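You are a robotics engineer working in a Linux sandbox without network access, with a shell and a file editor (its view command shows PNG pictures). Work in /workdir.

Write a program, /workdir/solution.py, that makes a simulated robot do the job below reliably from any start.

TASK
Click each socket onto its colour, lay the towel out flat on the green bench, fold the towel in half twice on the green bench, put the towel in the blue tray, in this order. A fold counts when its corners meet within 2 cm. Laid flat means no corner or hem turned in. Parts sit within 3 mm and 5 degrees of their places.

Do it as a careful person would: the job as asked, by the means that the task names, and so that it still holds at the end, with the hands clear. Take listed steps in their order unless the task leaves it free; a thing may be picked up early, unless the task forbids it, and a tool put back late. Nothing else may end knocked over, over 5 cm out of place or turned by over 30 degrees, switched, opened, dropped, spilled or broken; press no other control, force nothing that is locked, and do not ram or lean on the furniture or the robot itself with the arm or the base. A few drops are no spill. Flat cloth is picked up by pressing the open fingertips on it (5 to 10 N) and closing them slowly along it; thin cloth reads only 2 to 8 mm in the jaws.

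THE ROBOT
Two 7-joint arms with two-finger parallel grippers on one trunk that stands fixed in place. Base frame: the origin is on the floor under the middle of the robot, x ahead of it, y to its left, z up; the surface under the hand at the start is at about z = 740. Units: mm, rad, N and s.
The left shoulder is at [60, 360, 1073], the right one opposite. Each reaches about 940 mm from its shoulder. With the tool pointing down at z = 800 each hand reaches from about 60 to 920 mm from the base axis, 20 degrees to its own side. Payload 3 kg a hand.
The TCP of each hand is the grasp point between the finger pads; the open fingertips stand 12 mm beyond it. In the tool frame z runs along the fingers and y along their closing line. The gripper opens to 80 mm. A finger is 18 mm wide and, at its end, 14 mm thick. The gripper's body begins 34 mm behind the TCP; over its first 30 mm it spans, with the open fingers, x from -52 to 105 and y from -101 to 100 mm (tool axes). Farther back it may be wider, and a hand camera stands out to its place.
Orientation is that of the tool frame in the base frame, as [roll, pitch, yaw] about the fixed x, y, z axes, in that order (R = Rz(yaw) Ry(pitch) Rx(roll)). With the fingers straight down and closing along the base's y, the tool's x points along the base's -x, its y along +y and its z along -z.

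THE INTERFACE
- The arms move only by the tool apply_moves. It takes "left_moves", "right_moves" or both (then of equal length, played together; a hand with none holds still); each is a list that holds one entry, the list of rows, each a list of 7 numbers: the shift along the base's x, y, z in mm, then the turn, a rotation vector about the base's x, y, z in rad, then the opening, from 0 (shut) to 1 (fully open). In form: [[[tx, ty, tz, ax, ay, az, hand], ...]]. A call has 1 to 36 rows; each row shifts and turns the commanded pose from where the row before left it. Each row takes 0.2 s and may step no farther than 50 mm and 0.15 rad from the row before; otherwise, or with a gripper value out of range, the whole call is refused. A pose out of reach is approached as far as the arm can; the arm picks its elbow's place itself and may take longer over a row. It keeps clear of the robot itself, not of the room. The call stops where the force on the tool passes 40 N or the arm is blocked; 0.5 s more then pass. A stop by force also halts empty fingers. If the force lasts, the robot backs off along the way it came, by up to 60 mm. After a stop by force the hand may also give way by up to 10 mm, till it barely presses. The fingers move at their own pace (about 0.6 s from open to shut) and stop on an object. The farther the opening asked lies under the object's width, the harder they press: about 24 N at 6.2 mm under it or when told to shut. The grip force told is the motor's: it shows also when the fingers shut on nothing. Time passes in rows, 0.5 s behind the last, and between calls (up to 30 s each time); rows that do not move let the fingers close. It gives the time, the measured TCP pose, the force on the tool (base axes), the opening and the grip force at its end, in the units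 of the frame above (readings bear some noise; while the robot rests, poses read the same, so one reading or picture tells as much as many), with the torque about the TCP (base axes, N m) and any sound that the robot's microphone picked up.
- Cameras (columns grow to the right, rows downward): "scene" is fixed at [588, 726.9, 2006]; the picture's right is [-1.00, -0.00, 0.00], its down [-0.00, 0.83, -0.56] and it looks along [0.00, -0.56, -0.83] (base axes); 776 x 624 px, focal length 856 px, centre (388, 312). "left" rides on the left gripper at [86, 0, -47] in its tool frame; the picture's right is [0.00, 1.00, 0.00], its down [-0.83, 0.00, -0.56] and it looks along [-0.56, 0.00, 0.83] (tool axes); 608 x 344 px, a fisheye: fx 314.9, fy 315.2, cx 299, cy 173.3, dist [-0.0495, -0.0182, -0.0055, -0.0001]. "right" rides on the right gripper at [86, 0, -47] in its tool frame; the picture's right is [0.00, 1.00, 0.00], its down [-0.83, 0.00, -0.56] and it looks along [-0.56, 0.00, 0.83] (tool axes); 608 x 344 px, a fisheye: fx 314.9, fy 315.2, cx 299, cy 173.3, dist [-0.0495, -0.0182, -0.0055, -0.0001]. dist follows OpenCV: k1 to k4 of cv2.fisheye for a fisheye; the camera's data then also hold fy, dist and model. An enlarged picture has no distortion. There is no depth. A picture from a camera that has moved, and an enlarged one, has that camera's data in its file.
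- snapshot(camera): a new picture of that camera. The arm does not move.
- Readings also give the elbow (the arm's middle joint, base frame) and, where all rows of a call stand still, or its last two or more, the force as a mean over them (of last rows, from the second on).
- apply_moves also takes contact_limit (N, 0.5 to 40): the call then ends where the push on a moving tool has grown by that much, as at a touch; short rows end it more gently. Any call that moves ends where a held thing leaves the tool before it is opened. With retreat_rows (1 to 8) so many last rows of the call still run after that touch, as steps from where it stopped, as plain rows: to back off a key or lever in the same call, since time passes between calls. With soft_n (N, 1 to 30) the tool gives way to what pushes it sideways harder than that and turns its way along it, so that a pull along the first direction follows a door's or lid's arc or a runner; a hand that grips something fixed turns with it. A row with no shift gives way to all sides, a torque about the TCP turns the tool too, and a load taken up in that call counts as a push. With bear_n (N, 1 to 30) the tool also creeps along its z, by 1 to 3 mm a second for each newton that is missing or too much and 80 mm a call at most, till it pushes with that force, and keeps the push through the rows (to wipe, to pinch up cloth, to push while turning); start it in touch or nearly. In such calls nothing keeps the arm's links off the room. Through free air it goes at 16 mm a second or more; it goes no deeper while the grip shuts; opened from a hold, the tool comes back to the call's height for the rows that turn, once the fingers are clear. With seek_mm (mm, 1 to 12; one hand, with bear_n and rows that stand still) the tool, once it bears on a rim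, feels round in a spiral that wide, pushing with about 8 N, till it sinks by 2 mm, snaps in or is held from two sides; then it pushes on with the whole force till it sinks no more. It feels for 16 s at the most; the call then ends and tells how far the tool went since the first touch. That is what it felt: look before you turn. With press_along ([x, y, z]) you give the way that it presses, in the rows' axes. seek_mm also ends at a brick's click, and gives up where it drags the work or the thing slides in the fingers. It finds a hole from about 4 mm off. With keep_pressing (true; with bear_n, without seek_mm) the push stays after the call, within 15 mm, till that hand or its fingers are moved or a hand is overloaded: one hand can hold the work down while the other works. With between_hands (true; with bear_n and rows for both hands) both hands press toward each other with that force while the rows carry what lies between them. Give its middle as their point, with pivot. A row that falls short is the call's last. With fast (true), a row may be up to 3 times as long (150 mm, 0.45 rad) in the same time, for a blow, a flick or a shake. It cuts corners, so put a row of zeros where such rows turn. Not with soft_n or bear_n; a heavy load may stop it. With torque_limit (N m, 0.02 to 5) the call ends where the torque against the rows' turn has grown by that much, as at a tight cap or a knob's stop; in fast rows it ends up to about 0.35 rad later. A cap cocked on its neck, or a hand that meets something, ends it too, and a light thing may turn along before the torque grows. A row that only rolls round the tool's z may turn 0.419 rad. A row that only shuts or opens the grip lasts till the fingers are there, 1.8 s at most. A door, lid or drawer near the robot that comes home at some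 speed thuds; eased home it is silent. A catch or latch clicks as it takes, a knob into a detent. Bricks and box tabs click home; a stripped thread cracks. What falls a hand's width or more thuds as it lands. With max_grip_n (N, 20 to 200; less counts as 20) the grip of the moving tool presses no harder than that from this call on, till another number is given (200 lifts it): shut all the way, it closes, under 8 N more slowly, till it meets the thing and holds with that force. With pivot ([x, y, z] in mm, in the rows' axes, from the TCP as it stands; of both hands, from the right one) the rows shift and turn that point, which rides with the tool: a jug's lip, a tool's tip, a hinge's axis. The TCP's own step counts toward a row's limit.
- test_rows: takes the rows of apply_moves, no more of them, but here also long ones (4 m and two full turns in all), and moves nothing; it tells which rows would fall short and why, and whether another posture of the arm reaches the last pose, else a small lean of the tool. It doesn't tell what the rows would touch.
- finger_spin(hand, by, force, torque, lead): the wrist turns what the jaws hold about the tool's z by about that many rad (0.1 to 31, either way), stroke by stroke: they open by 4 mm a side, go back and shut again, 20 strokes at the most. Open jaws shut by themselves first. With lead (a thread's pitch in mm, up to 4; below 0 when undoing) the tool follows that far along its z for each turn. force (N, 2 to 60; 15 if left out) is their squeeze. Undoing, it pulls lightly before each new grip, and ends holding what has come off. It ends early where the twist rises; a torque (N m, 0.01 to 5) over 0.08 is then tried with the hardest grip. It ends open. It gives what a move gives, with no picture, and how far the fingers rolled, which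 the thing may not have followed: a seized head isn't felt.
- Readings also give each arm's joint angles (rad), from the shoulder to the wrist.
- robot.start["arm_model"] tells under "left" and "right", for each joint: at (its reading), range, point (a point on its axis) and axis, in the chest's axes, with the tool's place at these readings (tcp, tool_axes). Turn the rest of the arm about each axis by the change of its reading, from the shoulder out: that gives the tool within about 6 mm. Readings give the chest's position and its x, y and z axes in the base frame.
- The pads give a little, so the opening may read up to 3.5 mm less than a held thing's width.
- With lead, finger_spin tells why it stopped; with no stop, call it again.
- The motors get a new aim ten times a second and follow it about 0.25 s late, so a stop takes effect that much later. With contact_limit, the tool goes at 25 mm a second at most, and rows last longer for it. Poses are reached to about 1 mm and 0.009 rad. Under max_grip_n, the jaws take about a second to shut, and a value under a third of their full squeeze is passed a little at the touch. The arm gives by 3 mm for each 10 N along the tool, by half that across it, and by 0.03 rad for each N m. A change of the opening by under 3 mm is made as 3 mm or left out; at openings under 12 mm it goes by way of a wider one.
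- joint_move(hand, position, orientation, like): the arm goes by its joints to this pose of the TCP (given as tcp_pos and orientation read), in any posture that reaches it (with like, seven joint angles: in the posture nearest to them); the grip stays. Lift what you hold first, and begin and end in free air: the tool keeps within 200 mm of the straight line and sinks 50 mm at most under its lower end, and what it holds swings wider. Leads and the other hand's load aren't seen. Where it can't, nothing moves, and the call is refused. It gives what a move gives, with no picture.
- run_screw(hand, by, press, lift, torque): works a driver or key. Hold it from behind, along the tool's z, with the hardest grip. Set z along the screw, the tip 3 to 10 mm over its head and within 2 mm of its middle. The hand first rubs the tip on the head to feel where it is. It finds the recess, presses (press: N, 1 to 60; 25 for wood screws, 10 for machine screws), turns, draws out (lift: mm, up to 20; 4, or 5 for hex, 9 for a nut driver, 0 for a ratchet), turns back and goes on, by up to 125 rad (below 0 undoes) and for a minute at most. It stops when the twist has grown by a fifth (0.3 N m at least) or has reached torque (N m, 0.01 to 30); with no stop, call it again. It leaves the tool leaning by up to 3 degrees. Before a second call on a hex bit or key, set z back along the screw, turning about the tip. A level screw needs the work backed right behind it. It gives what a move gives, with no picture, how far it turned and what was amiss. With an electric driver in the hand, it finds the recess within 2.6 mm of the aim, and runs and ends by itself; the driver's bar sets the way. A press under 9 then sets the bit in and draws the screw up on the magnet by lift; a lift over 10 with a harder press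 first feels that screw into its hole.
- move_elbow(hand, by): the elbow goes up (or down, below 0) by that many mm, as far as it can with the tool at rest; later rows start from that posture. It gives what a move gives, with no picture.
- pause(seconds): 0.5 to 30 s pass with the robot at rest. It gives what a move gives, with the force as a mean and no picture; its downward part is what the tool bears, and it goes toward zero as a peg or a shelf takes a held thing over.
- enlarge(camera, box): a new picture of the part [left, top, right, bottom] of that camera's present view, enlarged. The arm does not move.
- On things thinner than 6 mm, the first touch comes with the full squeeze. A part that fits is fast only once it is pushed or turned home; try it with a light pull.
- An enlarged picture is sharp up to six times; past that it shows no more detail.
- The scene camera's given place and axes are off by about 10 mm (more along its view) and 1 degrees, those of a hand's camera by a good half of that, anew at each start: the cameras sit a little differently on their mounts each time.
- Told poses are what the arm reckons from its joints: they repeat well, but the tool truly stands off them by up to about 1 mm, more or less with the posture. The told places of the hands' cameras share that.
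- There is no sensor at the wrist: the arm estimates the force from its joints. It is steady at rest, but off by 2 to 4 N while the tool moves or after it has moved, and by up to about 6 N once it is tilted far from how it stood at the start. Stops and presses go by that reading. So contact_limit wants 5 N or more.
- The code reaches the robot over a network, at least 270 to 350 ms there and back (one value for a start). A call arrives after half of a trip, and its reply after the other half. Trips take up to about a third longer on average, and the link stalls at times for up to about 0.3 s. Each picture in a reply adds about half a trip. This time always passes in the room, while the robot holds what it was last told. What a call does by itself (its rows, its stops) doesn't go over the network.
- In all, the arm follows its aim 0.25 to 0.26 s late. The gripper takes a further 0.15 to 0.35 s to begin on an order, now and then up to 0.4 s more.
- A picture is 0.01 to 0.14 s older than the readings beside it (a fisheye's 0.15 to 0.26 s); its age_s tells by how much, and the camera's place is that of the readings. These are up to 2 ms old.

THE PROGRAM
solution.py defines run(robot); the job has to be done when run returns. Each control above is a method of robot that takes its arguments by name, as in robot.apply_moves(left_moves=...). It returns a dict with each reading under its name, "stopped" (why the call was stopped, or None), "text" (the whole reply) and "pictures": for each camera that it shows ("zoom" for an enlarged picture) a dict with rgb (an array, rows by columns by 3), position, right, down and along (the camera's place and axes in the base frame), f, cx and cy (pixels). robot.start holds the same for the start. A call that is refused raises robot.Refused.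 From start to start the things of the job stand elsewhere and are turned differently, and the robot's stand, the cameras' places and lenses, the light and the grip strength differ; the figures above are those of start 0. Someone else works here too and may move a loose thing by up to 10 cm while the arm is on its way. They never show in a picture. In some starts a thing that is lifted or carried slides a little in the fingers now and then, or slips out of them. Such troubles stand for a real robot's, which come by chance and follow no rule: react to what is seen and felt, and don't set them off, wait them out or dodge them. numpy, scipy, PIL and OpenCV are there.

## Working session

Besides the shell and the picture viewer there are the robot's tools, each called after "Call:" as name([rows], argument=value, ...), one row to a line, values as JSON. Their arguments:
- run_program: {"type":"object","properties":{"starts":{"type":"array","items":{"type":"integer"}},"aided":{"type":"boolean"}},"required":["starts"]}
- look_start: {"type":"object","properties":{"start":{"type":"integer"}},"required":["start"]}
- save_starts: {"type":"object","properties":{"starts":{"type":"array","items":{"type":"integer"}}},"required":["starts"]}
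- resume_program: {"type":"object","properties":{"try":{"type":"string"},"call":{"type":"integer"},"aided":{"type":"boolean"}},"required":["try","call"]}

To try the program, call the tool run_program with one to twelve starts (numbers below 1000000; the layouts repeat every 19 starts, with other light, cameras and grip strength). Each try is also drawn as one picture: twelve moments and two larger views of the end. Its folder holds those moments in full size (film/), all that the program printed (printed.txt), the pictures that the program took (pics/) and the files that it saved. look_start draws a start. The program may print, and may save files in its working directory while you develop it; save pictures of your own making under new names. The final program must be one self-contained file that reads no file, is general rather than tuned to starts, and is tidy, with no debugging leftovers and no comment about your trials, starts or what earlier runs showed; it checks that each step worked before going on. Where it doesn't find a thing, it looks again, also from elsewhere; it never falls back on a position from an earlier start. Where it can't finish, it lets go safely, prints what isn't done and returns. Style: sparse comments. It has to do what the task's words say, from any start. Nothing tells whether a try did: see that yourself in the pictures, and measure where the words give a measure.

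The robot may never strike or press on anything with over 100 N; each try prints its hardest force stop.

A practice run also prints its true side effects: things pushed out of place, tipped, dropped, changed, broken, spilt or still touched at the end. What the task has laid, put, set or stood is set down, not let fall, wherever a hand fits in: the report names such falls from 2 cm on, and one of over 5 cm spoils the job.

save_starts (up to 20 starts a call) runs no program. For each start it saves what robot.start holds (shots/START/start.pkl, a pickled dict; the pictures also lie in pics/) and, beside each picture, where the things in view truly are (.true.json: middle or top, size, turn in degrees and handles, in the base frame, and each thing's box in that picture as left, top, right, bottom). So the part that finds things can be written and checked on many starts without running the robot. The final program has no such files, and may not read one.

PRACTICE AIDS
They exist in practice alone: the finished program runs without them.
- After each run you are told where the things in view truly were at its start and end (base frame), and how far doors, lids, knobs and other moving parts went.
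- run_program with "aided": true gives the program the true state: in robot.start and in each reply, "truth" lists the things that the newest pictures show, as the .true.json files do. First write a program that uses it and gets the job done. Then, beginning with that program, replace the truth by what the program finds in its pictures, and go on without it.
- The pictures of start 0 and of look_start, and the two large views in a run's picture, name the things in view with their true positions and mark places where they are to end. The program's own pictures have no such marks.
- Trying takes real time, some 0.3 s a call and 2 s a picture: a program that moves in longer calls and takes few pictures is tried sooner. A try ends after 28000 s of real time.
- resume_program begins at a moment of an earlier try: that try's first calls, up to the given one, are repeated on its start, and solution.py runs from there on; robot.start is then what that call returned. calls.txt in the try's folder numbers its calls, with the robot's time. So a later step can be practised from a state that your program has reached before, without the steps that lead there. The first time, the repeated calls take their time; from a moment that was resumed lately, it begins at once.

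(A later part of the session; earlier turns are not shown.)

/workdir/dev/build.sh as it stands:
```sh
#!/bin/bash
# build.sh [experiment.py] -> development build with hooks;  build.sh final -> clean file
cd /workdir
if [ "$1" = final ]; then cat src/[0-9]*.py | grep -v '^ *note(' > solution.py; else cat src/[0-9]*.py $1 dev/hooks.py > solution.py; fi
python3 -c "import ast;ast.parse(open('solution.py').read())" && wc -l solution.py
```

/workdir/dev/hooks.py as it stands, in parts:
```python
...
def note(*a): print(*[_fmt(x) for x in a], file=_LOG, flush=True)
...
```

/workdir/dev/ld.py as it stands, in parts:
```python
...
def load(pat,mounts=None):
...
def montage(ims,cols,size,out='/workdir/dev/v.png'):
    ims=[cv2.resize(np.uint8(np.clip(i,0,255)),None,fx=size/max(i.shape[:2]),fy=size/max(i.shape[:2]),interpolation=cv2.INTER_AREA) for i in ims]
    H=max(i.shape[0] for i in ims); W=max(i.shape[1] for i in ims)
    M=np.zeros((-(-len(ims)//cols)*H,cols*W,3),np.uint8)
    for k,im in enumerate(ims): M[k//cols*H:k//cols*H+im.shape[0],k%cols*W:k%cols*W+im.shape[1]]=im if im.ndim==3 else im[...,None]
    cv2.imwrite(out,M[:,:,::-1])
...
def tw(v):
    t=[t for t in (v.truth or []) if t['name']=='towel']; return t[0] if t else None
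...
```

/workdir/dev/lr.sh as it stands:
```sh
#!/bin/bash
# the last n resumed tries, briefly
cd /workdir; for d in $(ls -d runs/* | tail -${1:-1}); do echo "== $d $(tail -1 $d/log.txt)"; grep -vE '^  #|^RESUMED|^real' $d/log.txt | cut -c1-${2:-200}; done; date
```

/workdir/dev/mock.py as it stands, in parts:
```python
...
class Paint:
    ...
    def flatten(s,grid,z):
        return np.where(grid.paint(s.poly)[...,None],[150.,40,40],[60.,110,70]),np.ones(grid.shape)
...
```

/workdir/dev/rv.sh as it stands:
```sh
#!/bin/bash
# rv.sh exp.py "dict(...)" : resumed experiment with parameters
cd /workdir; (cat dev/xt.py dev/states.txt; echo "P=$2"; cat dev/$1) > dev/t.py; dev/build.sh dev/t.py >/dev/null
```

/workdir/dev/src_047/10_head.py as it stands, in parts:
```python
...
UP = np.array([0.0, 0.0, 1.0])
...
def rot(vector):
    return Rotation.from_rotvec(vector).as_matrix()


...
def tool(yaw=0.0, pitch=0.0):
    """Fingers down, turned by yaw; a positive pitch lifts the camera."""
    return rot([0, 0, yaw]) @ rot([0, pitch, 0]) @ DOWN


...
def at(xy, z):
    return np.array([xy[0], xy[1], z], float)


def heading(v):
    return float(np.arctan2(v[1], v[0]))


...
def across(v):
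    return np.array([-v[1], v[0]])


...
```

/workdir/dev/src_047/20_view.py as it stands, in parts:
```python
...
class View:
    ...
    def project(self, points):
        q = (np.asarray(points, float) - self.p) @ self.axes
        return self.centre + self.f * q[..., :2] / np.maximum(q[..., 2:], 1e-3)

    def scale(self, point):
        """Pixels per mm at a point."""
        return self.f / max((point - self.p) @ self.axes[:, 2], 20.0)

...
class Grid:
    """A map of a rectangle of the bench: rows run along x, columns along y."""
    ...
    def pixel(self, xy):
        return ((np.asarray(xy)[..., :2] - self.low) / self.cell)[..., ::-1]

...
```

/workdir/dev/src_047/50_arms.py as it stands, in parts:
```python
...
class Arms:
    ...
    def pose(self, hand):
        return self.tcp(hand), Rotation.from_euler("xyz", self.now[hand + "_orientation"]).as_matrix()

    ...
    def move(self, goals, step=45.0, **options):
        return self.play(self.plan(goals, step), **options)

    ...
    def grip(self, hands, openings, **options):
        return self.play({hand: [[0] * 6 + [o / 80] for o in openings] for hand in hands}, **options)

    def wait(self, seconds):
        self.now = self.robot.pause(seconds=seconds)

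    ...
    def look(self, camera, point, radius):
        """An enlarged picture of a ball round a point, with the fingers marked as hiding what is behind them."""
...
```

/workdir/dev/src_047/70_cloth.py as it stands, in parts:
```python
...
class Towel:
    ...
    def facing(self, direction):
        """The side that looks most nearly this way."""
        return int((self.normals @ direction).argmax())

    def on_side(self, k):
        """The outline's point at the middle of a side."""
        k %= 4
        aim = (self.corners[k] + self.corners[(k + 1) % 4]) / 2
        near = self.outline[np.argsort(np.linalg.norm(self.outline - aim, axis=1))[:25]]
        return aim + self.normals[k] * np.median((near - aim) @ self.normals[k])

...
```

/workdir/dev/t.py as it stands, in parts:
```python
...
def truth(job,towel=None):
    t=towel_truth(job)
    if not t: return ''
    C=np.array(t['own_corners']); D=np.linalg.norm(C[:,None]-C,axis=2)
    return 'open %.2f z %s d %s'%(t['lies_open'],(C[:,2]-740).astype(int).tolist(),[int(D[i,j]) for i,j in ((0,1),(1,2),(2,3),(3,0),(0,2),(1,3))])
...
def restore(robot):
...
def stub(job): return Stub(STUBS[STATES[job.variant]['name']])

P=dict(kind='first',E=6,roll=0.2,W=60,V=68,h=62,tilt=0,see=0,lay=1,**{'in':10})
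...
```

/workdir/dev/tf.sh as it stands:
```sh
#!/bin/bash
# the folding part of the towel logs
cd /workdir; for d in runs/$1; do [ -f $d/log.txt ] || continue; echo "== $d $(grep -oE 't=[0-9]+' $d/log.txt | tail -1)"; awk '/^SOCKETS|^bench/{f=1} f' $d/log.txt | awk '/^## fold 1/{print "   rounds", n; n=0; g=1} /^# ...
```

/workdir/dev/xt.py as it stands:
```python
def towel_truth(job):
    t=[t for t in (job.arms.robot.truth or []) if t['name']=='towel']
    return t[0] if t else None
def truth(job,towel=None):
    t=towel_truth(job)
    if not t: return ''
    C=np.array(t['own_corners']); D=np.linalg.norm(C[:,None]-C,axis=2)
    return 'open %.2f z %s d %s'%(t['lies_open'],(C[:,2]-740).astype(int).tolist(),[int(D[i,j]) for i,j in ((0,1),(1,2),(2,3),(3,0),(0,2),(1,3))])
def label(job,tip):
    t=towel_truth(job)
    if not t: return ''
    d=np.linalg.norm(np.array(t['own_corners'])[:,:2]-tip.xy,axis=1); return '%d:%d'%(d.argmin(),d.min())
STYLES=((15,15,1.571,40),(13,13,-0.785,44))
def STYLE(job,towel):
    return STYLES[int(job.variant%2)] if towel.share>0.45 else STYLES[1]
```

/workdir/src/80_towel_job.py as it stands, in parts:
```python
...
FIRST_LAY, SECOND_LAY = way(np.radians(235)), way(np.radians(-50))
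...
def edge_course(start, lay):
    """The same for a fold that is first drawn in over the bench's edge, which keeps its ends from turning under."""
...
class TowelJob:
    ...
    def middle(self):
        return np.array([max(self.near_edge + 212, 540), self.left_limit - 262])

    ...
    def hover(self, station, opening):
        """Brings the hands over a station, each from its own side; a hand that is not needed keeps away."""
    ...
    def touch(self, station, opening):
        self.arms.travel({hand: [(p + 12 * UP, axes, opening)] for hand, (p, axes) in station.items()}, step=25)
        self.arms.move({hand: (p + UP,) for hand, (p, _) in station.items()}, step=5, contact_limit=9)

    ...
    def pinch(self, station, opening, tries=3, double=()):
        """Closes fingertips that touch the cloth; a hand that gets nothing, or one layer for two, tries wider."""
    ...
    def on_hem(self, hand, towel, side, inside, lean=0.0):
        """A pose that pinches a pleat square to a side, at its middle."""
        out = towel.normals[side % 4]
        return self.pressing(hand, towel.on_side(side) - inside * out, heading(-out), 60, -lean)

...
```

```bash
cd /workdir; dev/lr.sh; cat src/40_sockets.py; cat src/20_view.py
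```

```text
== runs/054_start408 real time 117.77
VARIANT {'kind': 'first', 'E': 6, 'roll': 0.2, 'W': 60, 'V': 68, 'h': 62, 'tilt': 0, 'see': 0, 'lay': 1, 'in': 10}
pinched (4.50)
pinched (3.80)
pinched both (3.80 4.50)
hangs (3.50 4.50) open 0.08 z [46, 53, 34, 36] d [41, 21, 41, 22, 35, 53]
PACKET open 0.27 z [1, 3, 5, 3] d [11, 15, 6, 22, 26, 13]
u [-13.1,-2.7,10.8,4.9] v [7.0,4.0,-4.3,-6.6]
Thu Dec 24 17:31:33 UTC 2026
# ---------------------------------------------------------------- the sockets

LENGTH, BAND = 32.0, 20.0
LIKELY, CERTAIN = 0.22, 0.45
RADII = np.array([[7.9, 6.5, 4.4], [7.9, 7.4, 5.1], [8.7, 8.7, 6.2], [9.2, 9.1, 6.8],
                  [10.3, 10.3, 7.4], [11.4, 11.5, 8.7], [12.7, 12.8, 9.7], [14.8, 14.4, 11.2]])


class Socket:
    """A socket by the middle of its coloured end (foot) and the way from there to its chrome end."""

    def __init__(self, colour, foot, axis, score=0.0):
        self.colour, self.foot, self.axis, self.score = colour, foot, axis, score
        self.radius = RADII[colour, 0]
        self.middle = foot + axis * LENGTH / 2
        self.stands = axis[2] > 0.7

    def hull(self, margin=0.0):
        frame = frame_along(self.axis)
        rim = [frame[:, :2] @ way(a) * (self.radius + margin) for a in np.arange(12) * np.pi / 6]
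        return np.array([self.foot + r + self.axis * h for r in rim for h in (-margin, LENGTH + margin)])


def socket_model(colour, from_top):
    """Edge points, their tangents and points of the colour; x is toward the viewer, z along the socket."""
    band, top, bore = RADII[colour]
    front, whole = np.linspace(-1.3, 1.3, 9), np.arange(16) * np.pi / 8
    arcs = [(band, 0, front), (top, BAND, front), (top, LENGTH, whole), (bore, LENGTH, whole)]
    if not from_top:
        arcs = [(top, LENGTH - 0.5, front), (band, BAND, front), (band, 0, whole), (4.2, 0, whole)]
    arcs.append((band, 9.5, front[2:7]))
    points = [[*r * way(a), h] for r, h, angles in arcs for a in angles]
    tangents = [[*across(way(a)), 0] for _, _, angles in arcs for a in angles]
    for h in np.linspace(2, LENGTH - 2, 8):
        points += [[0.7, side * (band if h < BAND else top), h] for side in (-1, 1)]
        tangents += [[0, 0, 1]] * 2
    paint = [[*band * way(a), h] for a in (-0.9, -0.3, 0.3, 0.9) for h in (3, 7, 11, 15)]
    chrome = [[*top * way(a), h] for a in (-0.7, 0, 0.7) for h in (25, 29)]
    return np.array(points), np.array(tangents, float), np.array(paint + chrome)


def socket_scores(views, colour, feet, axes, sharpness):
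    """How well sockets at these poses match the pictures' edges and colours, from 0 to about 1."""
    models = [np.array(part) for part in zip(socket_model(colour, False), socket_model(colour, True))]
    edges = edge_weight = tint = tint_weight = 0
    for view in views:
        if not view.sees(feet[::7] + axes[::7] * LENGTH / 2).any():
            continue
        to_camera = view.p - feet - axes * LENGTH / 2
        height = (to_camera * axes).sum(1)
        toward = unit(to_camera - height[:, None] * axes)
        frames = np.stack([toward, np.cross(axes, toward), axes], 1)
        points, tangents, faces = (m[(height > 0).astype(int)] @ frames for m in models)
        scale = view.scale(feet[0])
        uv = view.project(points + feet[:, None])
        du, dv = np.moveaxis(view.project(points + feet[:, None] + 0.1 * tangents) - uv, -1, 0) / (0.1 * scale)
        length = np.hypot(du, dv) + 1e-6
        field = view.sample(uv, view.edge_field(sharpness * scale))
        edges += ((field[..., 0] * (dv * dv - du * du) - field[..., 1] * 2 * du * dv) / length).sum(1)
        edge_weight += (view.sample(uv, view.free) * length).sum(1)
        uv = view.project(faces + feet[:, None])
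        side_on = (unit(to_camera) * toward).sum(1, keepdims=True)
        weight = view.sample(uv, view.free) * ramp(side_on, 0.1, 0.4)
        rgb = view.sample(uv)
        like, contrast = likeness(rgb, colour) * weight, 0.5
        if COLOURS[colour] == "white":
            shade = rgb.sum(2) / (np.median(rgb[:, :16].sum(2), axis=1, keepdims=True) + 1)
            like, contrast = like * ramp(np.abs(shade - 1), 0.4, 0.2), 0.5 * (axes[:, 2] < 0.5)
        tint += like[:, :16].mean(1) - contrast * like[:, 16:].mean(1)
        tint_weight += weight[:, :16].mean(1)
    if np.isscalar(edges):
        return np.zeros(len(feet))
    return edges / (edge_weight + 10) * (0.3 + 0.7 * ramp((tint + 0.05) / (tint_weight + 0.1), 0, 0.8))


def best_socket(views, colour, middles, axes, sharpness):
    """The best of all pairs of these middles and axes."""
    middles, axes = np.repeat(middles, len(axes), 0), np.tile(axes, (len(middles), 1))
    feet = middles - axes * LENGTH / 2
    scores = socket_scores(views, colour, feet, axes, sharpness)
    k = scores.argmax()
    return Socket(colour, feet[k], axes[k], scores[k])


def refine_socket(views, socket, reach=3.0):
    for span, step, turn in ((reach, 1.0, 0.1), (1.0, 0.25, 0.03)):
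        axes = [socket.axis] if socket.stands else [rot(UP * a * turn) @ socket.axis for a in range(-3, 4)]
        socket = best_socket(views, socket.colour, socket.middle + lattice(span, step), np.array(axes), 0.2 + 0.4 * step)
    return socket


def socket_near(views, colour, xy):
    """The best socket round a place: standing or lying, on the bench or on the board."""
    level = np.array([at(way(a), 0) for a in np.arange(24) * np.pi / 12])
    found = []
    for height, axes, step in ((LENGTH / 2, UP[None], 2.0), (RADII[colour, 0], level, 3.0)):
        for ground in (BOARD, BENCH):
            rough = best_socket(views, colour, at(xy, ground + height) + lattice(15, step), axes, 0.5 * step)
            found.append(refine_socket(views, rough) if rough.score > 0.08 else rough)
        if max(s.score for s in found) > CERTAIN:
            break
    return max(found, key=lambda s: s.score)


def socket_hints(views, grid, colour):
    """Maps that peak where a socket of this colour may be."""
    tint = rings = seen = 0
    radius = RADII[colour, 1:, None] / grid.cell
    angles = np.arange(24) * np.pi / 12
    for view in views:
        rgb, free = view.flatten(grid, BOARD + 6)
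        like = likeness(rgb, colour) * free
        if COLOURS[colour] == "white":
            like *= rgb.min(2) / 255
        elif COLOURS[colour] != "green":
            large = cv2.morphologyEx(np.uint8(blur(like, 2) > 0.3), cv2.MORPH_OPEN, disc(26 / grid.cell))
            like *= 1 - cv2.dilate(large, disc(45 / grid.cell))
        tint += cv2.morphologyEx(blur(like, 5 / grid.cell), cv2.MORPH_TOPHAT, np.ones((int(50 / grid.cell),) * 2))
        seen += free
        if COLOURS[colour] == "white":
            rgb, free = view.flatten(grid, BOARD + LENGTH)
            field = blur(edge_ways(rgb), 0.8) * free[..., None]
            for r in radius:
                for a in angles:
                    rings += cv2.warpAffine(field @ way(2 * a), np.c_[np.eye(2), r * way(a)], grid.shape[::-1])
    seen = blur(seen, 3) + 0.5
    return [tint / seen] + ([] if np.isscalar(rings) else [rings / seen])


def find_socket(views, grid, colour, allowed):
    spots = [xy for hint in socket_hints(views, grid, colour) for xy in grid.peaks(hint * allowed, 4, 22)]
    best = Socket(colour, np.zeros(3), UP)
    for xy in spots:
        if best.score < CERTAIN:
            best = max(best, socket_near(views, colour, xy), key=lambda s: s.score)
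    return best


# ---------------------------------------------------------------- pictures

COLOURS = ("pink", "red", "orange", "yellow", "green", "blue", "purple", "white")
HUES = ((347, 16, 0.18, 0.72), (3, 12, 0.55, 9), (24, 12, 0.58, 9), (48, 14, 0.55, 9),
        (122, 30, 0.42, 9), (218, 24, 0.35, 9), (272, 32, 0.2, 9))


def ramp(x, low, high):
    return np.clip((x - low) / (high - low), 0, 1)


def hue_sat_val(rgb):
    hsv = cv2.cvtColor(np.asarray(rgb, np.float32).reshape(-1, 1, 3) / 255, cv2.COLOR_RGB2HSV)
    return np.moveaxis(hsv.reshape(np.shape(rgb)), -1, 0)


def likeness(rgb, colour):
    """How well pixels match one of COLOURS, from 0 to 1."""
    hue, sat, val = hue_sat_val(rgb)
    if COLOURS[colour] == "white":
        return ramp(sat, 0.3, 0.2) * ramp(val, 0.15, 0.3)
    middle, spread, palest, deepest = HUES[colour]
    off = np.abs((hue - middle + 180) % 360 - 180)
    return (ramp(off, spread, spread / 2) * ramp(sat, palest - 0.06, palest + 0.06)
            * ramp(sat, deepest + 0.06, deepest - 0.06) * ramp(val, 0.05, 0.1))


def blur(image, sigma):
    return cv2.GaussianBlur(np.asarray(image, np.float32), (0, 0), sigma)


def disc(radius):
    return cv2.getStructuringElement(cv2.MORPH_ELLIPSE, (2 * int(radius) + 1,) * 2)


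def lattice(reach, step):
    line = np.arange(-reach, reach + step / 2, step)
    return np.stack(np.meshgrid(line, line, [0.0]), -1).reshape(-1, 3)


def camera_pose(picture):
    return np.array(picture["position"], float), np.column_stack([picture["right"], picture["down"], picture["along"]])


class View:
    """A picture without distortion; mount is the camera's error as a shift and a turn in its own axes."""

    def __init__(self, picture, camera, mount):
        self.camera = camera
        self.img = blur(picture["rgb"], 0.8)
        self.told = camera_pose(picture)
        self.f = picture["f"]
        self.centre = np.array([picture["cx"], picture["cy"]]) - 0.5
        self.free = np.ones(self.img.shape[:2], np.float32)
        self.fields = {}
        self.set_mount(mount)

    def set_mount(self, mount):
        p, axes = self.told
        self.p, self.axes = p + axes @ mount[:3], axes @ rot(mount[3:])

    def project(self, points):
        q = (np.asarray(points, float) - self.p) @ self.axes
        return self.centre + self.f * q[..., :2] / np.maximum(q[..., 2:], 1e-3)

    def scale(self, point):
        """Pixels per mm at a point."""
        return self.f / max((point - self.p) @ self.axes[:, 2], 20.0)

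    def hide(self, points):
        """Leaves out the part of the picture that a convex thing covers."""
        uv = np.clip(self.project(points), -9999, 9999).astype(np.int32)
        cv2.fillConvexPoly(self.free, cv2.convexHull(uv), 0)

    def sample(self, uv, image=None):
        image = self.img if image is None else image
        flat = np.clip(uv.reshape(-1, 2), -9, 9999).astype(np.float32)
        grid = np.resize(flat, (-(-len(flat) // 1024), 1024, 2))
        out = cv2.remap(image, grid, None, cv2.INTER_LINEAR)
        return out.reshape((-1,) + image.shape[2:])[:len(flat)].reshape(uv.shape[:-1] + image.shape[2:])

    def sees(self, points):
        return self.sample(self.project(points), self.free)

    def flatten(self, grid, z):
        """The picture laid onto a level plane, and where that plane is in view."""
        uv = self.project(grid.points(z))
        return self.sample(uv), self.sample(uv, self.free)

    def edge_field(self, sigma):
        """The way of the edges at each pixel (as a doubled angle), whatever their contrast."""
        sigma = max(round(2 * sigma) / 2, 0.5)
        if sigma not in self.fields:
            self.fields[sigma] = blur(edge_ways(blur(self.img, 0.3 + sigma / 3)), sigma) * self.free[..., None]
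        return self.fields[sigma]


def edge_ways(image):
    gx, gy = (cv2.Sobel(image, cv2.CV_32F, *d, scale=0.125) for d in ((1, 0), (0, 1)))
    xx, yy, xy = (gx * gx).sum(2), (gy * gy).sum(2), (gx * gy).sum(2)
    return np.dstack([xx - yy, 2 * xy]) / (xx + yy + 12)[..., None]


class Grid:
    """A map of a rectangle of the bench: rows run along x, columns along y."""

    def __init__(self, low, high, cell):
        self.low, self.cell = np.array(low[:2], float), cell
        self.xy = np.stack(np.meshgrid(*(np.arange(a, b, cell) for a, b in zip(low[:2], high[:2])), indexing="ij"), -1)
        self.shape = self.xy.shape[:2]

    def points(self, z):
        return np.dstack([self.xy, np.full(self.shape, z)])

    def pixel(self, xy):
        return ((np.asarray(xy)[..., :2] - self.low) / self.cell)[..., ::-1]

    def place(self, pixel):
        return self.low + np.asarray(pixel, float)[..., ::-1] * self.cell

    def paint(self, outline):
        mask = np.zeros(self.shape, np.uint8)
        cv2.fillPoly(mask, [np.round(self.pixel(outline)).astype(np.int32)], 1)
        return mask > 0

    def peaks(self, score, count, apart):
        score, found = score.copy(), []
        while len(found) < count and score.max() > 0:
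            found.append(self.xy[np.unravel_index(score.argmax(), self.shape)])
            score[np.linalg.norm(self.xy - found[-1], axis=2) < apart] = 0
        return found

    def find_rectangle(self, evidence, half, headings):
        """The middle and heading of the rectangle with the most evidence in it and the least round it."""
        reach = int(np.hypot(*half) / self.cell + 8)
        around = Grid([-reach * self.cell] * 2, [(reach + 0.5) * self.cell] * 2, self.cell)
        best = (-np.inf, None, 0.0)
        for angle in headings:
            out = (np.abs(around.xy @ np.column_stack([way(angle), across(way(angle))])) - half).max(2)
            kernel = np.clip(-out / self.cell, -1, 1) * (out < 15) * np.where(out > -15, 1, 0.2)
            score = cv2.filter2D(np.float32(evidence), -1, np.float32(kernel / np.abs(kernel).sum()), borderType=0)
            if score.max() > best[0]:
                best = (score.max(), self.xy[np.unravel_index(score.argmax(), self.shape)], angle)
        return Rectangle(best[1], best[2], half), best[0]


class Rectangle:
    def __init__(self, middle, angle, half):
        self.middle, self.angle, self.half = np.array(middle, float), angle, np.array(half, float)
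        self.axes = np.column_stack([way(angle), across(way(angle))])

    def outline(self, margin=0.0):
        return self.middle + SQUARE * (self.half + margin) @ self.axes.T

    def rim(self, z):
        corners = self.outline()
        return np.array([at(xy, z) for xy in np.linspace(corners, np.roll(corners, 1, 0), 50).reshape(-1, 2)])

    def outside(self, xy):
        """How far points lie outside; negative within."""
        return (np.abs((np.asarray(xy)[..., :2] - self.middle) @ self.axes) - self.half).max(-1)


def bench_likeness(rgb):
    hue, sat, val = hue_sat_val(rgb)
    return ramp(np.abs(hue - 128), 55, 42) * ramp(sat, 0.12, 0.2) * ramp(val, 0.04, 0.08)
```

```bash
cd /workdir; cat dev/show.py | head -40; ls runs/050_start40*/ | grep -E 'check_in|overlook|genexpr|listcomp' | head -20; grep -H "IN TRAY" runs/050_*/log.txt runs/04[3-9]*/log.txt | cut -c1-220; dev/tf.sh '050_start408' | head -30
```

```text
exec(open('/workdir/dev/ld.py').read())
vs=[v for p in sys.argv[1].split(',') for v in load(p)]
ims=[]
for v in vs:
    im=np.uint8(v.img).copy()
    if tw(v) and len(sys.argv)>4: dots(im,v.project(np.array(tw(v)['own_corners'])),(0,255,255),3)
    ims.append(im)
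montage(ims,int(sys.argv[3]),int(sys.argv[2]))
v021_overlook.pkl
v022_overlook.pkl
v039_genexpr.pkl
v040_genexpr.pkl
v045_genexpr.pkl
v046_genexpr.pkl
v085_genexpr.pkl
v086_genexpr.pkl
v091_genexpr.pkl
v092_genexpr.pkl
v021_overlook.pkl
v022_overlook.pkl
v023_overlook.pkl
v072_genexpr.pkl
v073_genexpr.pkl
v078_genexpr.pkl
v079_genexpr.pkl
v021_overlook.pkl
v022_overlook.pkl
v039_genexpr.pkl
runs/050_start405/log.txt:IN TRAY 0.22 open 0.24 z [5, 12, 12, 7] d [18, 12, 5, 5, 9, 15] [200.9,150.0,173.2,189.6] [4.1,14.3,8.3,7.5] [0.6,3.4,5.4,3.1] -13.12
runs/050_start417/log.txt:IN TRAY 0.25 open 0.26 z [5, 7, 10, 10] d [25, 24, 4, 8, 6, 28] [192.1,186.0,178.9,186.8] [4.3,3.8,1.5,2.1] [1.04,1.08,2.96,1.05] -18.46
runs/045_start2/log.txt:IN TRAY 0.25 open 0.26 z [8, 20, 5, 6] d [12, 17, 7, 2, 6, 14] [192.7,186.4,182.5,186.4] [9.9,2.7,1.5,3.2] [0.75,1.27,3.8,0.56] -19.00
runs/046_start18/log.txt:IN TRAY 0.26 open 0.27 z [26, 34, 13, 19] d [12, 38, 26, 13, 29, 25] [183.4,186.5,190.5,194.8] [3.0,9.5,4.9,9.2] [1.47,3.17,2.29,2.01] 11.76
runs/047_start380/log.txt:IN TRAY 0.26 open 0.26 z [5, 20, 10, 6] d [17, 13, 4, 7, 9, 16] [192.5,184.8,182.0,194.9] [8.0,4.1,1.2,2.5] [1.28,0.63,2.76,0.91] -20.62
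runs/047_start387/log.txt:IN TRAY 0.25 open 0.27 z [5, 10, 13, 5] d [17, 11, 18, 10, 10, 27] [187.1,175.5,189.2,195.5] [2.0,2.6,2.7,15.6] [0.6,4.5,1.4,1.1] -28.00
runs/047_start388/log.txt:IN TRAY 0.26 open 0.27 z [8, 9, 12, 5] d [2, 11, 8, 7, 9, 8] [190.7,187.3,180.0,192.9] [7.1,4.3,2.8,3.3] [1.0,1.31,3.84,1.32] -23.55
runs/047_start390/log.txt:IN TRAY 0.25 open 0.26 z [23, 29, 13, 14] d [23, 19, 5, 17, 20, 21] [184.9,183.9,176.3,194.3] [4.2,4.7,7.0,4.7] [1.7,4.2,3.8,1.3] -20.43
runs/047_start393/log.txt:IN TRAY 0.25 open 0.26 z [10, 7, 7, 8] d [14, 5, 8, 22, 18, 13] [183.4,180.5,186.7,188.8] [4.2,2.6,9.0,4.8] [2.4,6.8,1.3,2.0] -26.00
runs/047_start396/log.txt:IN TRAY 0.26 open 0.26 z [14, 13, 7, 12] d [4, 36, 11, 40, 40, 37] [186.5,180.3,191.3,193.8] [0.7,7.4,7.6,8.9] [0.85,2.37,3.01,0.83] 0.11
runs/049_start18/log.txt:IN TRAY 0.23 open 0.23 z [7, 8, 9, 5] d [5, 3, 5, 4, 7, 3] [170.5,181.6,169.8,187.9] [2.6,1.1,5.5,3.1] [1.03,0.48,1.0,0.87] -11.52
== runs/050_start408 t=958
   rounds 3
pinched (2.40 2.40)
STATE 0.50 open 0.51 z [2,7,6,1] d [369,5,371,4,370,370] [182,381,180,374] [2,8,2,3] [0,1,0,2] [9,24,22,2]
## fold 2 23 9
pinched (2.10 4.90)
hangs (2.10 4.90) open 0.11 z [-21,-41,1,1] d [52,117,41,111,75,155]
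STATE 0.25 open 0.27 z [1,1,2,1] d [19,91,32,113,106,102] [208,182,180,180] [9,11,0,9] [9,5,0,0] [0,6,40,20]
TROUBLE the second fold is not neat
STATE 0.25 open 0.27 z [1,1,2,1] d [19,91,32,113,106,102] [207,184,180,180] [9,11,0,8] [10,5,0,0] [0,6,39,19]
   rounds 6
pinched (2.40 2.10)
STATE 0.49 open 0.50 z [1,16,3,3] d [37,356,15,375,390,341] [178,378,177,390] [4,3,12,27] [1,2,0,13] [11,28,32,1]
TROUBLE the first fold is not neat
STATE 0.49 open 0.50 z [1,16,3,3] d [37,356,15,375,390,341] [180,378,175,389] [5,2,11,27] [1,2,0,12] [11,26,32,2]
TIME UP
   rounds 5
```

```bash
cd /workdir; for r in 050_start417 050_start405 047_start387 047_start393; do grep -B3 "IN TRAY" runs/$r/log.txt | grep overlook; done; cat dev/ld.py
```

```text
  #256 v076_overlook right
  #258 v077_overlook right
  #274 v080_overlook right
  #276 v081_overlook right
  #677 v178_overlook right
  #679 v179_overlook right
  #947 v291_overlook right
  #949 v292_overlook right
import pickle,glob,os,sys,time
for f in sorted(glob.glob('/workdir/src/[0-9]*.py')): exec(compile(open(f).read(),f,'exec'))
def note(*a): print(*a)
np.set_printoptions(precision=2,suppress=True,linewidth=170)
def load(pat,mounts=None):
    out=[]
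    for f in sorted(glob.glob('/workdir/runs/'+pat+'.pkl')):
        d=pickle.load(open(f,'rb'))
        if isinstance(d,dict):
            pic=d['pic']; pic['rgb']=cv2.imdecode(pic['rgb'],1); v=View(pic,d['camera'],mounts[d['camera']] if mounts else d['mount']); v.truth=d['truth']; v.now=d['now']
            v.free=np.unpackbits(d['free'])[:v.free.size].reshape(v.free.shape).astype(np.float32)
        else:
            pic,tr=d[:2]; cam='right' if ('R' in os.path.basename(f)) else 'left'
            v=View(pic,cam,mounts[cam] if mounts else np.zeros(6)); v.truth=tr
        v.name=f; out.append(v)
    return out
def montage(ims,cols,size,out='/workdir/dev/v.png'):
    ims=[cv2.resize(np.uint8(np.clip(i,0,255)),None,fx=size/max(i.shape[:2]),fy=size/max(i.shape[:2]),interpolation=cv2.INTER_AREA) for i in ims]
    H=max(i.shape[0] for i in ims); W=max(i.shape[1] for i in ims)
    M=np.zeros((-(-len(ims)//cols)*H,cols*W,3),np.uint8)
    for k,im in enumerate(ims): M[k//cols*H:k//cols*H+im.shape[0],k%cols*W:k%cols*W+im.shape[1]]=im if im.ndim==3 else im[...,None]
    cv2.imwrite(out,M[:,:,::-1])
def dots(im,uv,col=(0,255,255),r=1):
    for p in np.clip(np.reshape(uv,(-1,2)),-999,9999): cv2.circle(im,(int(p[0]*16),int(p[1]*16)),int(r*16),col,-1,cv2.LINE_AA,4)
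    return im
def surveys(run):
    vs=[v for v in load(run+'/v*_listcomp')+load(run+'/v*_views_round')]
    vs.sort(key=lambda v:v.name); out=[]; i=0
    num=lambda v:int(os.path.basename(v.name)[1:4])
    while i+3<len(vs):
        if [v.camera for v in vs[i:i+4]]==['left','right']*2 and num(vs[i+3])-num(vs[i])==3 and min(v.now[v.camera+'_tcp_pos'][2] for v in vs[i:i+4])>1000: out.append(vs[i:i+4]); i+=4
        else: i+=1
    return out
def tw(v):
    t=[t for t in (v.truth or []) if t['name']=='towel']; return t[0] if t else None
def mid_of(vs):
    return np.mean([(v.p+v.axes[:,2]*(BENCH-v.p[2])/v.axes[2,2])[:2] for v in vs],0)
def towel_of(vs):
    T=Towel(vs,mid_of(vs)); T.views=vs; return T
def draw(T,k=0,r=260,marks=True,centre=None,text=None):
    im=np.uint8(T.maps[k][0]).copy(); g=T.grid
    if marks:
        dots(im,g.pixel(T.outline[::6]),(255,255,255),0.7)
        for t in T.tips(): dots(im,g.pixel(t.xy),(255,255,0),2.5)
        if tw(T.views[-1]):
            for n,c in enumerate(tw(T.views[-1])['own_corners']):
                u=g.pixel(np.array(c)); cv2.circle(im,(int(u[0]),int(u[1])),7,(0,255,255),1)
    u=np.clip(g.pixel((T.outline.min(0)+T.outline.max(0))/2 if centre is None else centre).astype(int),r,800-r)
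    im=im[u[1]-r:u[1]+r,u[0]-r:u[0]+r][::-1,::-1].copy()
    if text: cv2.putText(im,text,(4,22),0,0.75,(255,255,255),2,cv2.LINE_AA)
    return im
```

```bash
cd /workdir; cat > dev/q.py <<'E'
exec(open('/workdir/dev/ld.py').read())
ims=[]
for p in ['050_start417/v076*','050_start417/v077*','050_start405/v080*','047_start387/v178*','047_start387/v179*','047_start393/v291*']:
    v=load(p)[0]; C=np.array(tw(v)['own_corners']); c=C.mean(0); g=Grid(c[:2]-70,c[:2]+70,0.3)
    im=v.flatten(g,748)[0]; im=np.uint8(np.clip(im*1.5,0,255)).copy()
    for n,q in enumerate(C[np.argsort(C[:,2])]):
        uv=v.project(q); 
        # ray to plane
        d=q-v.p; e=v.p+d*(748-v.p[2])/d[2]; u=g.pixel(e); cv2.circle(im,(int(u[0]),int(u[1])),3,(0,255,255),1); cv2.putText(im,str(n+1),(int(u[0])+4,int(u[1])),0,0.4,(255,255,255))
    ims.append(im); print(v.img.shape, v.scale(c))
montage(ims,3,460)
E
python3 dev/q.py
```

```text
(608, 608, 3) 0.898245685284908
(608, 608, 3) 1.0604975481303656
(608, 608, 3) 0.9723511986734485
(608, 608, 3) 0.9141191094656128
(608, 608, 3) 1.1003491206626272
(608, 608, 3) 0.9109996194992089
```

View /workdir/dev/v.png

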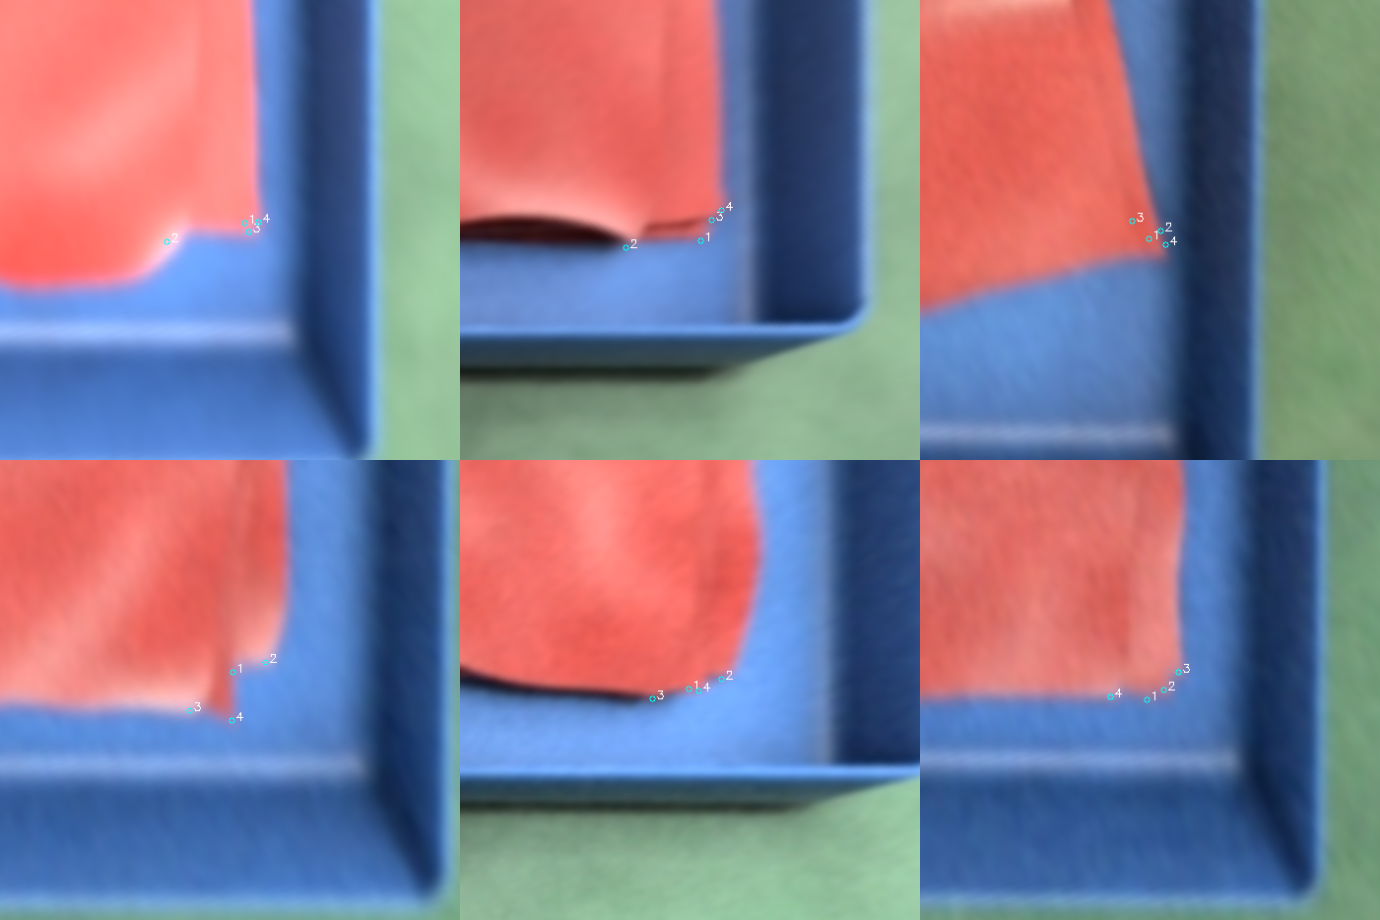

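```bash
cd /workdir; cat dev/pk.py; python3 dev/pk.py '050_*' all 2>&1 | cut -c1-200 | head -70
```

```text
exec(open('/workdir/dev/ld.py').read())
import re
def one(run,n):
    return load(f'{run}/v{n:03d}_*')[0]
def corners(run,n): return np.array(tw(one(run,n))['own_corners'])
def offs(C,u,v):
    P=np.c_[C[:,:2]@u,C[:,:2]@v]; P-=P.mean(0); D=np.linalg.norm(C[:,None]-C,axis=2)
    return 'u %s v %s z %s max %d pairs %d'%(P[:,0].round().astype(int),P[:,1].round().astype(int),(C[:,2]-740).astype(int),D.max(),max(D[0,1],D[2,3],D[0,3],D[1,2]))
for d in sorted(glob.glob('/workdir/runs/'+sys.argv[1])):
    run=os.path.basename(d); L=open(d+'/log.txt').read().split('\n')
    last=0; flat=None; st=None
    for i,l in enumerate(L):
        m=re.search(r' v(\d+)_',l)
        if m: last=int(m.group(1))
        if l.startswith('## fold 1'): flat=last; st=None
        if l.startswith('## fold 2'):
            C0=corners(run,flat); C=corners(run,last); B=np.argsort(C0[:,0])[:2]; T=np.argsort(C0[:,0])[2:]
            B=B[np.argsort(C[B,0])]; T=T[np.argsort(C[T,0])]; st=1; pin=[]; strip=C
        if l.startswith('pinched') and st: pin.append(l[8:])
        if l.startswith('STATE') and st==1:
            st=None
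            if len(pin)!=1 and len(sys.argv)<3: continue
            C=corners(run,last); order=[T[0],B[0],B[1],T[1]]
            if C[T[0],2]+C[B[0],2]<0: pass
            P=towel_of([one(run,n) for n in range(last-3,last+1)]); k=P.facing(SECOND_LAY); u=-P.normals[k]; v=P.normals[(k+1)%4]
            print(run[9:],last,*pin,offs(C[order],u,v),P.lengths.round().astype(int),P.gaps.round().astype(int)); st=2
        if l.startswith('IN TRAY') and st==2:
            C=corners(run,last); P=Towel([one(run,last-1),one(run,last)],mid_of([one(run,last)]),z=CLOTH+5); k=P.facing([0,-1]); u=-P.normals[k]; v=P.normals[(k+1)%4]
            print('      tray',offs(C[order],u,v),P.lengths.round().astype(int),P.gaps.round().astype(int)); st=None
400 52 (3.20 2.30) (6.50) u [ 1  4  1 -6] v [ 4  3 -6 -1] z [11  9  3  1] max 13 pairs 13 [199 179 180 183] [ 7 12  4  6]
400 98 (2.30 2.20) (4.30) u [-22  27  34 -39] v [ 85 -86 -70  71] z [4 6 6 1] max 185 pairs 185 [252 253 182 259] [66 62 14 13]
401 85 (2.20 5.10) u [-18  27  32 -41] v [ 64 -90 -44  70] z [1 1 3 1] max 185 pairs 168 [248 254 172 253] [59 68  1  8]
402 52 (3.40 4.20) u [  2   5   3 -10] v [ 0 -1 -4  5] z [4 3 2 1] max 16 pairs 16 [193 169 179 184] [6 5 5 5]
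402 94 (2.20 3.60) u [  9 -10  -1   2] v [ 112 -115 -104  107] z [1 2 1 1] max 234 pairs 234 [274 197 257 189] [ 3 27 33 39]
403 57 (2.10 3.90) u [-24  29  29 -35] v [ 48 -38 -61  50] z [1 1 1 3] max 133 pairs 133 [226 209 177 229] [44 37  1  8]
403 107 (2.10 3.60) u [-20  32  28 -40] v [ 60 -49 -75  64] z [6 3 1 1] max 158 pairs 158 [205 236 175 239] [54 51  3  5]
405 76 (5.10 5.50) u [ 0  4  3 -7] v [ 3 -2 -2  1] z [5 4 1 1] max 11 pairs 10 [191 185 189 186] [4 5 6 7]
      tray u [-8  2  4  2] v [-9  0  2  7] z [12 12  7  5] max 18 pairs 18 [201 151 172 189] [ 4 15  8  7]
406 56 (2.30 2.90) (4.50) u [ 12   0 -12   0] v [  98  -93 -104   99] z [9 1 1 1] max 202 pairs 202 [290 185 283 169] [54 12 46 38]
406 101 (0.00 2.30) (0.00 3.10) (0.00 3.60) u [ 156  160 -161 -155] v [  7   7 -11  -3] z [ 3  1  4 11] max 336 pairs 336 [195 244 199 363] [28  5  2 49]
408 52 (2.10 4.90) u [ 11  11 -21  -1] v [ 44 -47 -55  58] z [1 2 1 1] max 113 pairs 113 [208 183 181 180] [10 11  1  9]
414 65 (2.50 3.60) u [ -2   6   6 -10] v [ 3 -3 -6  6] z [5 5 2 1] max 19 pairs 19 [191 183 183 182] [ 9  8  6 13]
414 111 (2.60 4.00) u [-18  33  23 -39] v [ 63 -32 -95  65] z [ 1 13  1  1] max 178 pairs 178 [213 235 183 191] [ 6 43  2  9]
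417 72 (3.80 4.00) u [-10   7   6  -3] v [ 4 -3 -4  3] z [4 5 4 1] max 17 pairs 17 [187 185 188 184] [8 8 4 8]
      tray u [-19   5   8   6] v [ 5 -2 -5  2] z [ 7 10 10  5] max 28 pairs 25 [192 186 180 187] [4 3 1 3]
```

```bash
cd /workdir; ls runs/052*/v* runs/053*/v* runs/054*/v*; python3 dev/show.py '052*/v00[12]*,053*/v00[12]*,054*/v001*,054*/v002*' 480 3 1
```

```text
runs/052_start408/v001_f2.pkl
runs/052_start408/v002_f2.pkl
runs/052_start408/v003_f2.pkl
runs/052_start408/v004_see.pkl
runs/052_start408/v005_f2.pkl
runs/053_start408/v001_f2.pkl
runs/053_start408/v002_see.pkl
runs/053_start408/v003_f2.pkl
runs/053_start408/v004_f2.pkl
runs/054_start408/v001_f2.pkl
runs/054_start408/v002_f2.pkl
runs/054_start408/v003_f2.pkl
```

View /workdir/dev/v.png

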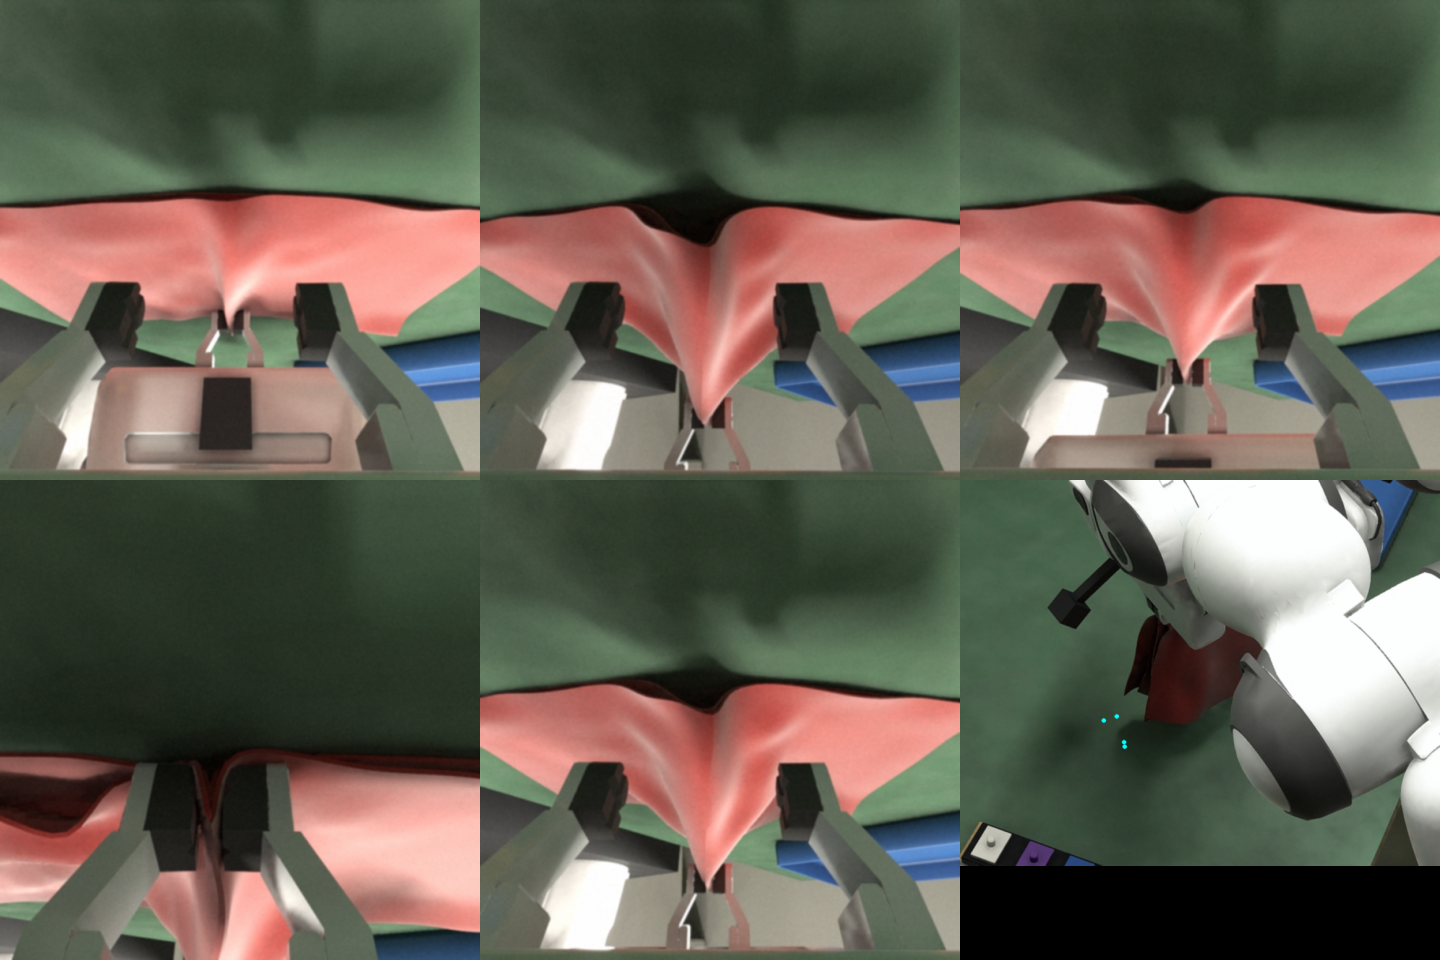

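```bash
cd /workdir; cat > dev/x24.py <<'E'
def f2(job,strip,P):
    arms=job.arms; spine=strip.facing(FIRST_LAY); out=strip.normals[(spine+2)%4]
    station={"left": job.on_hem("left", strip, spine + 2, 8, 0.25), "right": job.on_hem("right", strip, spine, 9, 0.06)}
    course = edge_course(np.array([job.near_edge - 38, job.middle[1] + 137]), SECOND_LAY)
    hem=at(strip.on_side(spine+2),743); hinge=at(across(out),0)
    job.hover({'left':(station['left'][0]+at(60*out,0),tool(heading(-out),-0.5)),'right':station['right']},52)
    job.touch({'right':station['right']},P['W']); job.pinch({'right':station['right']},P['W'],double=['right'])
    p,axes=arms.pose('right'); note('hem',hem,'out',out,'right',p)
    arms.grip(['left'],[80])
    for h,i,t in P['tents']:
        arms.move({'right':(p+at(i*out,h),rot(-t*hinge)@axes)},step=15); arms.wait(0.5); arms.look('left',hem+25*UP,80); note(h,i,t,truth(job))
def run(robot):
    arms,job=restore(robot); note('VARIANT',P)
    f2(job,stub(job),P)
E
dev/rv.sh x24.py "dict(W=56,tents=[(50,6,0),(70,12,0),(70,12,0.25),(90,18,0.25),(110,26,0.25),(110,26,0.45),(130,36,0.45),(150,46,0.45)])"
```

```text
(no output)
```

Call:
resume_program(try="050_start408", call=127, aided=true)

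```text
start 408: the program ran to its end; ended at 357 s after 34 calls; force stops 0; side effects: towel tray was pushed out of place; shop towel is still touched; picture: runs/055_start408/film.png
truly, at the start (base frame, mm): socket rail middle [515.0, 162.0, 763.0], turned -90.0 degrees; banded socket middle [601.0, 255.0, 768.0], turned -66.0 degrees; banded socket middle [554.0, 277.0, 768.0], turned -36.0 degrees; banded socket middle [400.0, 320.0, 756.0], turned -65.0 degrees; banded socket middle [564.0, 229.0, 768.0], turned 78.0 degrees; banded socket middle [351.0, 224.0, 768.0], turned -71.0 degrees; banded socket middle [345.0, 343.0, 752.0], turned 11.0 degrees; banded socket middle [349.0, 269.0, 768.0], turned -40.0 degrees; banded socket middle [439.0, 229.0, 768.0], turned 147.0 degrees; towel middle [526.0, -78.0, 761.0], its own corners [[551.0, -105.0, 741.0], [603.0, -1.0, 745.0], [491.0, -9.0, 741.0], [490.0, -201.0, 741.0]], 22% lying open; green bench top [720.0, -110.0, 740.0], turned -90.0 degrees; towel tray top [498.0, -428.0, 744.0], turned -95.0 degrees; socket board middle [515.0, 220.0, 746.0], turned -90.0 degrees; blue tray middle [498.0, -428.0, 755.0], turned -95.0 degrees
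truly, at the end (base frame, mm): socket rail middle [515.0, 162.0, 763.0], turned -90.0 degrees; banded socket middle [601.0, 255.0, 768.0], turned -66.0 degrees; banded socket middle [554.0, 277.0, 768.0], turned -36.0 degrees; banded socket middle [400.0, 320.0, 756.0], turned -65.0 degrees; banded socket middle [564.0, 229.0, 768.0], turned 78.0 degrees; banded socket middle [351.0, 224.0, 768.0], turned -71.0 degrees; banded socket middle [345.0, 343.0, 752.0], turned 11.0 degrees; banded socket middle [349.0, 269.0, 768.0], turned -40.0 degrees; banded socket middle [439.0, 229.0, 768.0], turned 147.0 degrees; towel middle [525.0, -116.0, 813.0], its own corners [[602.0, -101.0, 741.0], [458.0, -33.0, 742.0], [456.0, -37.0, 741.0], [602.0, -106.0, 741.0]], 15% lying open; green bench top [720.0, -110.0, 740.0], turned -90.0 degrees; towel tray top [560.0, -519.0, 744.0], turned -90.0 degrees; socket board middle [515.0, 220.0, 746.0], turned -90.0 degrees; blue tray middle [560.0, -519.0, 755.0], turned -90.0 degrees
```

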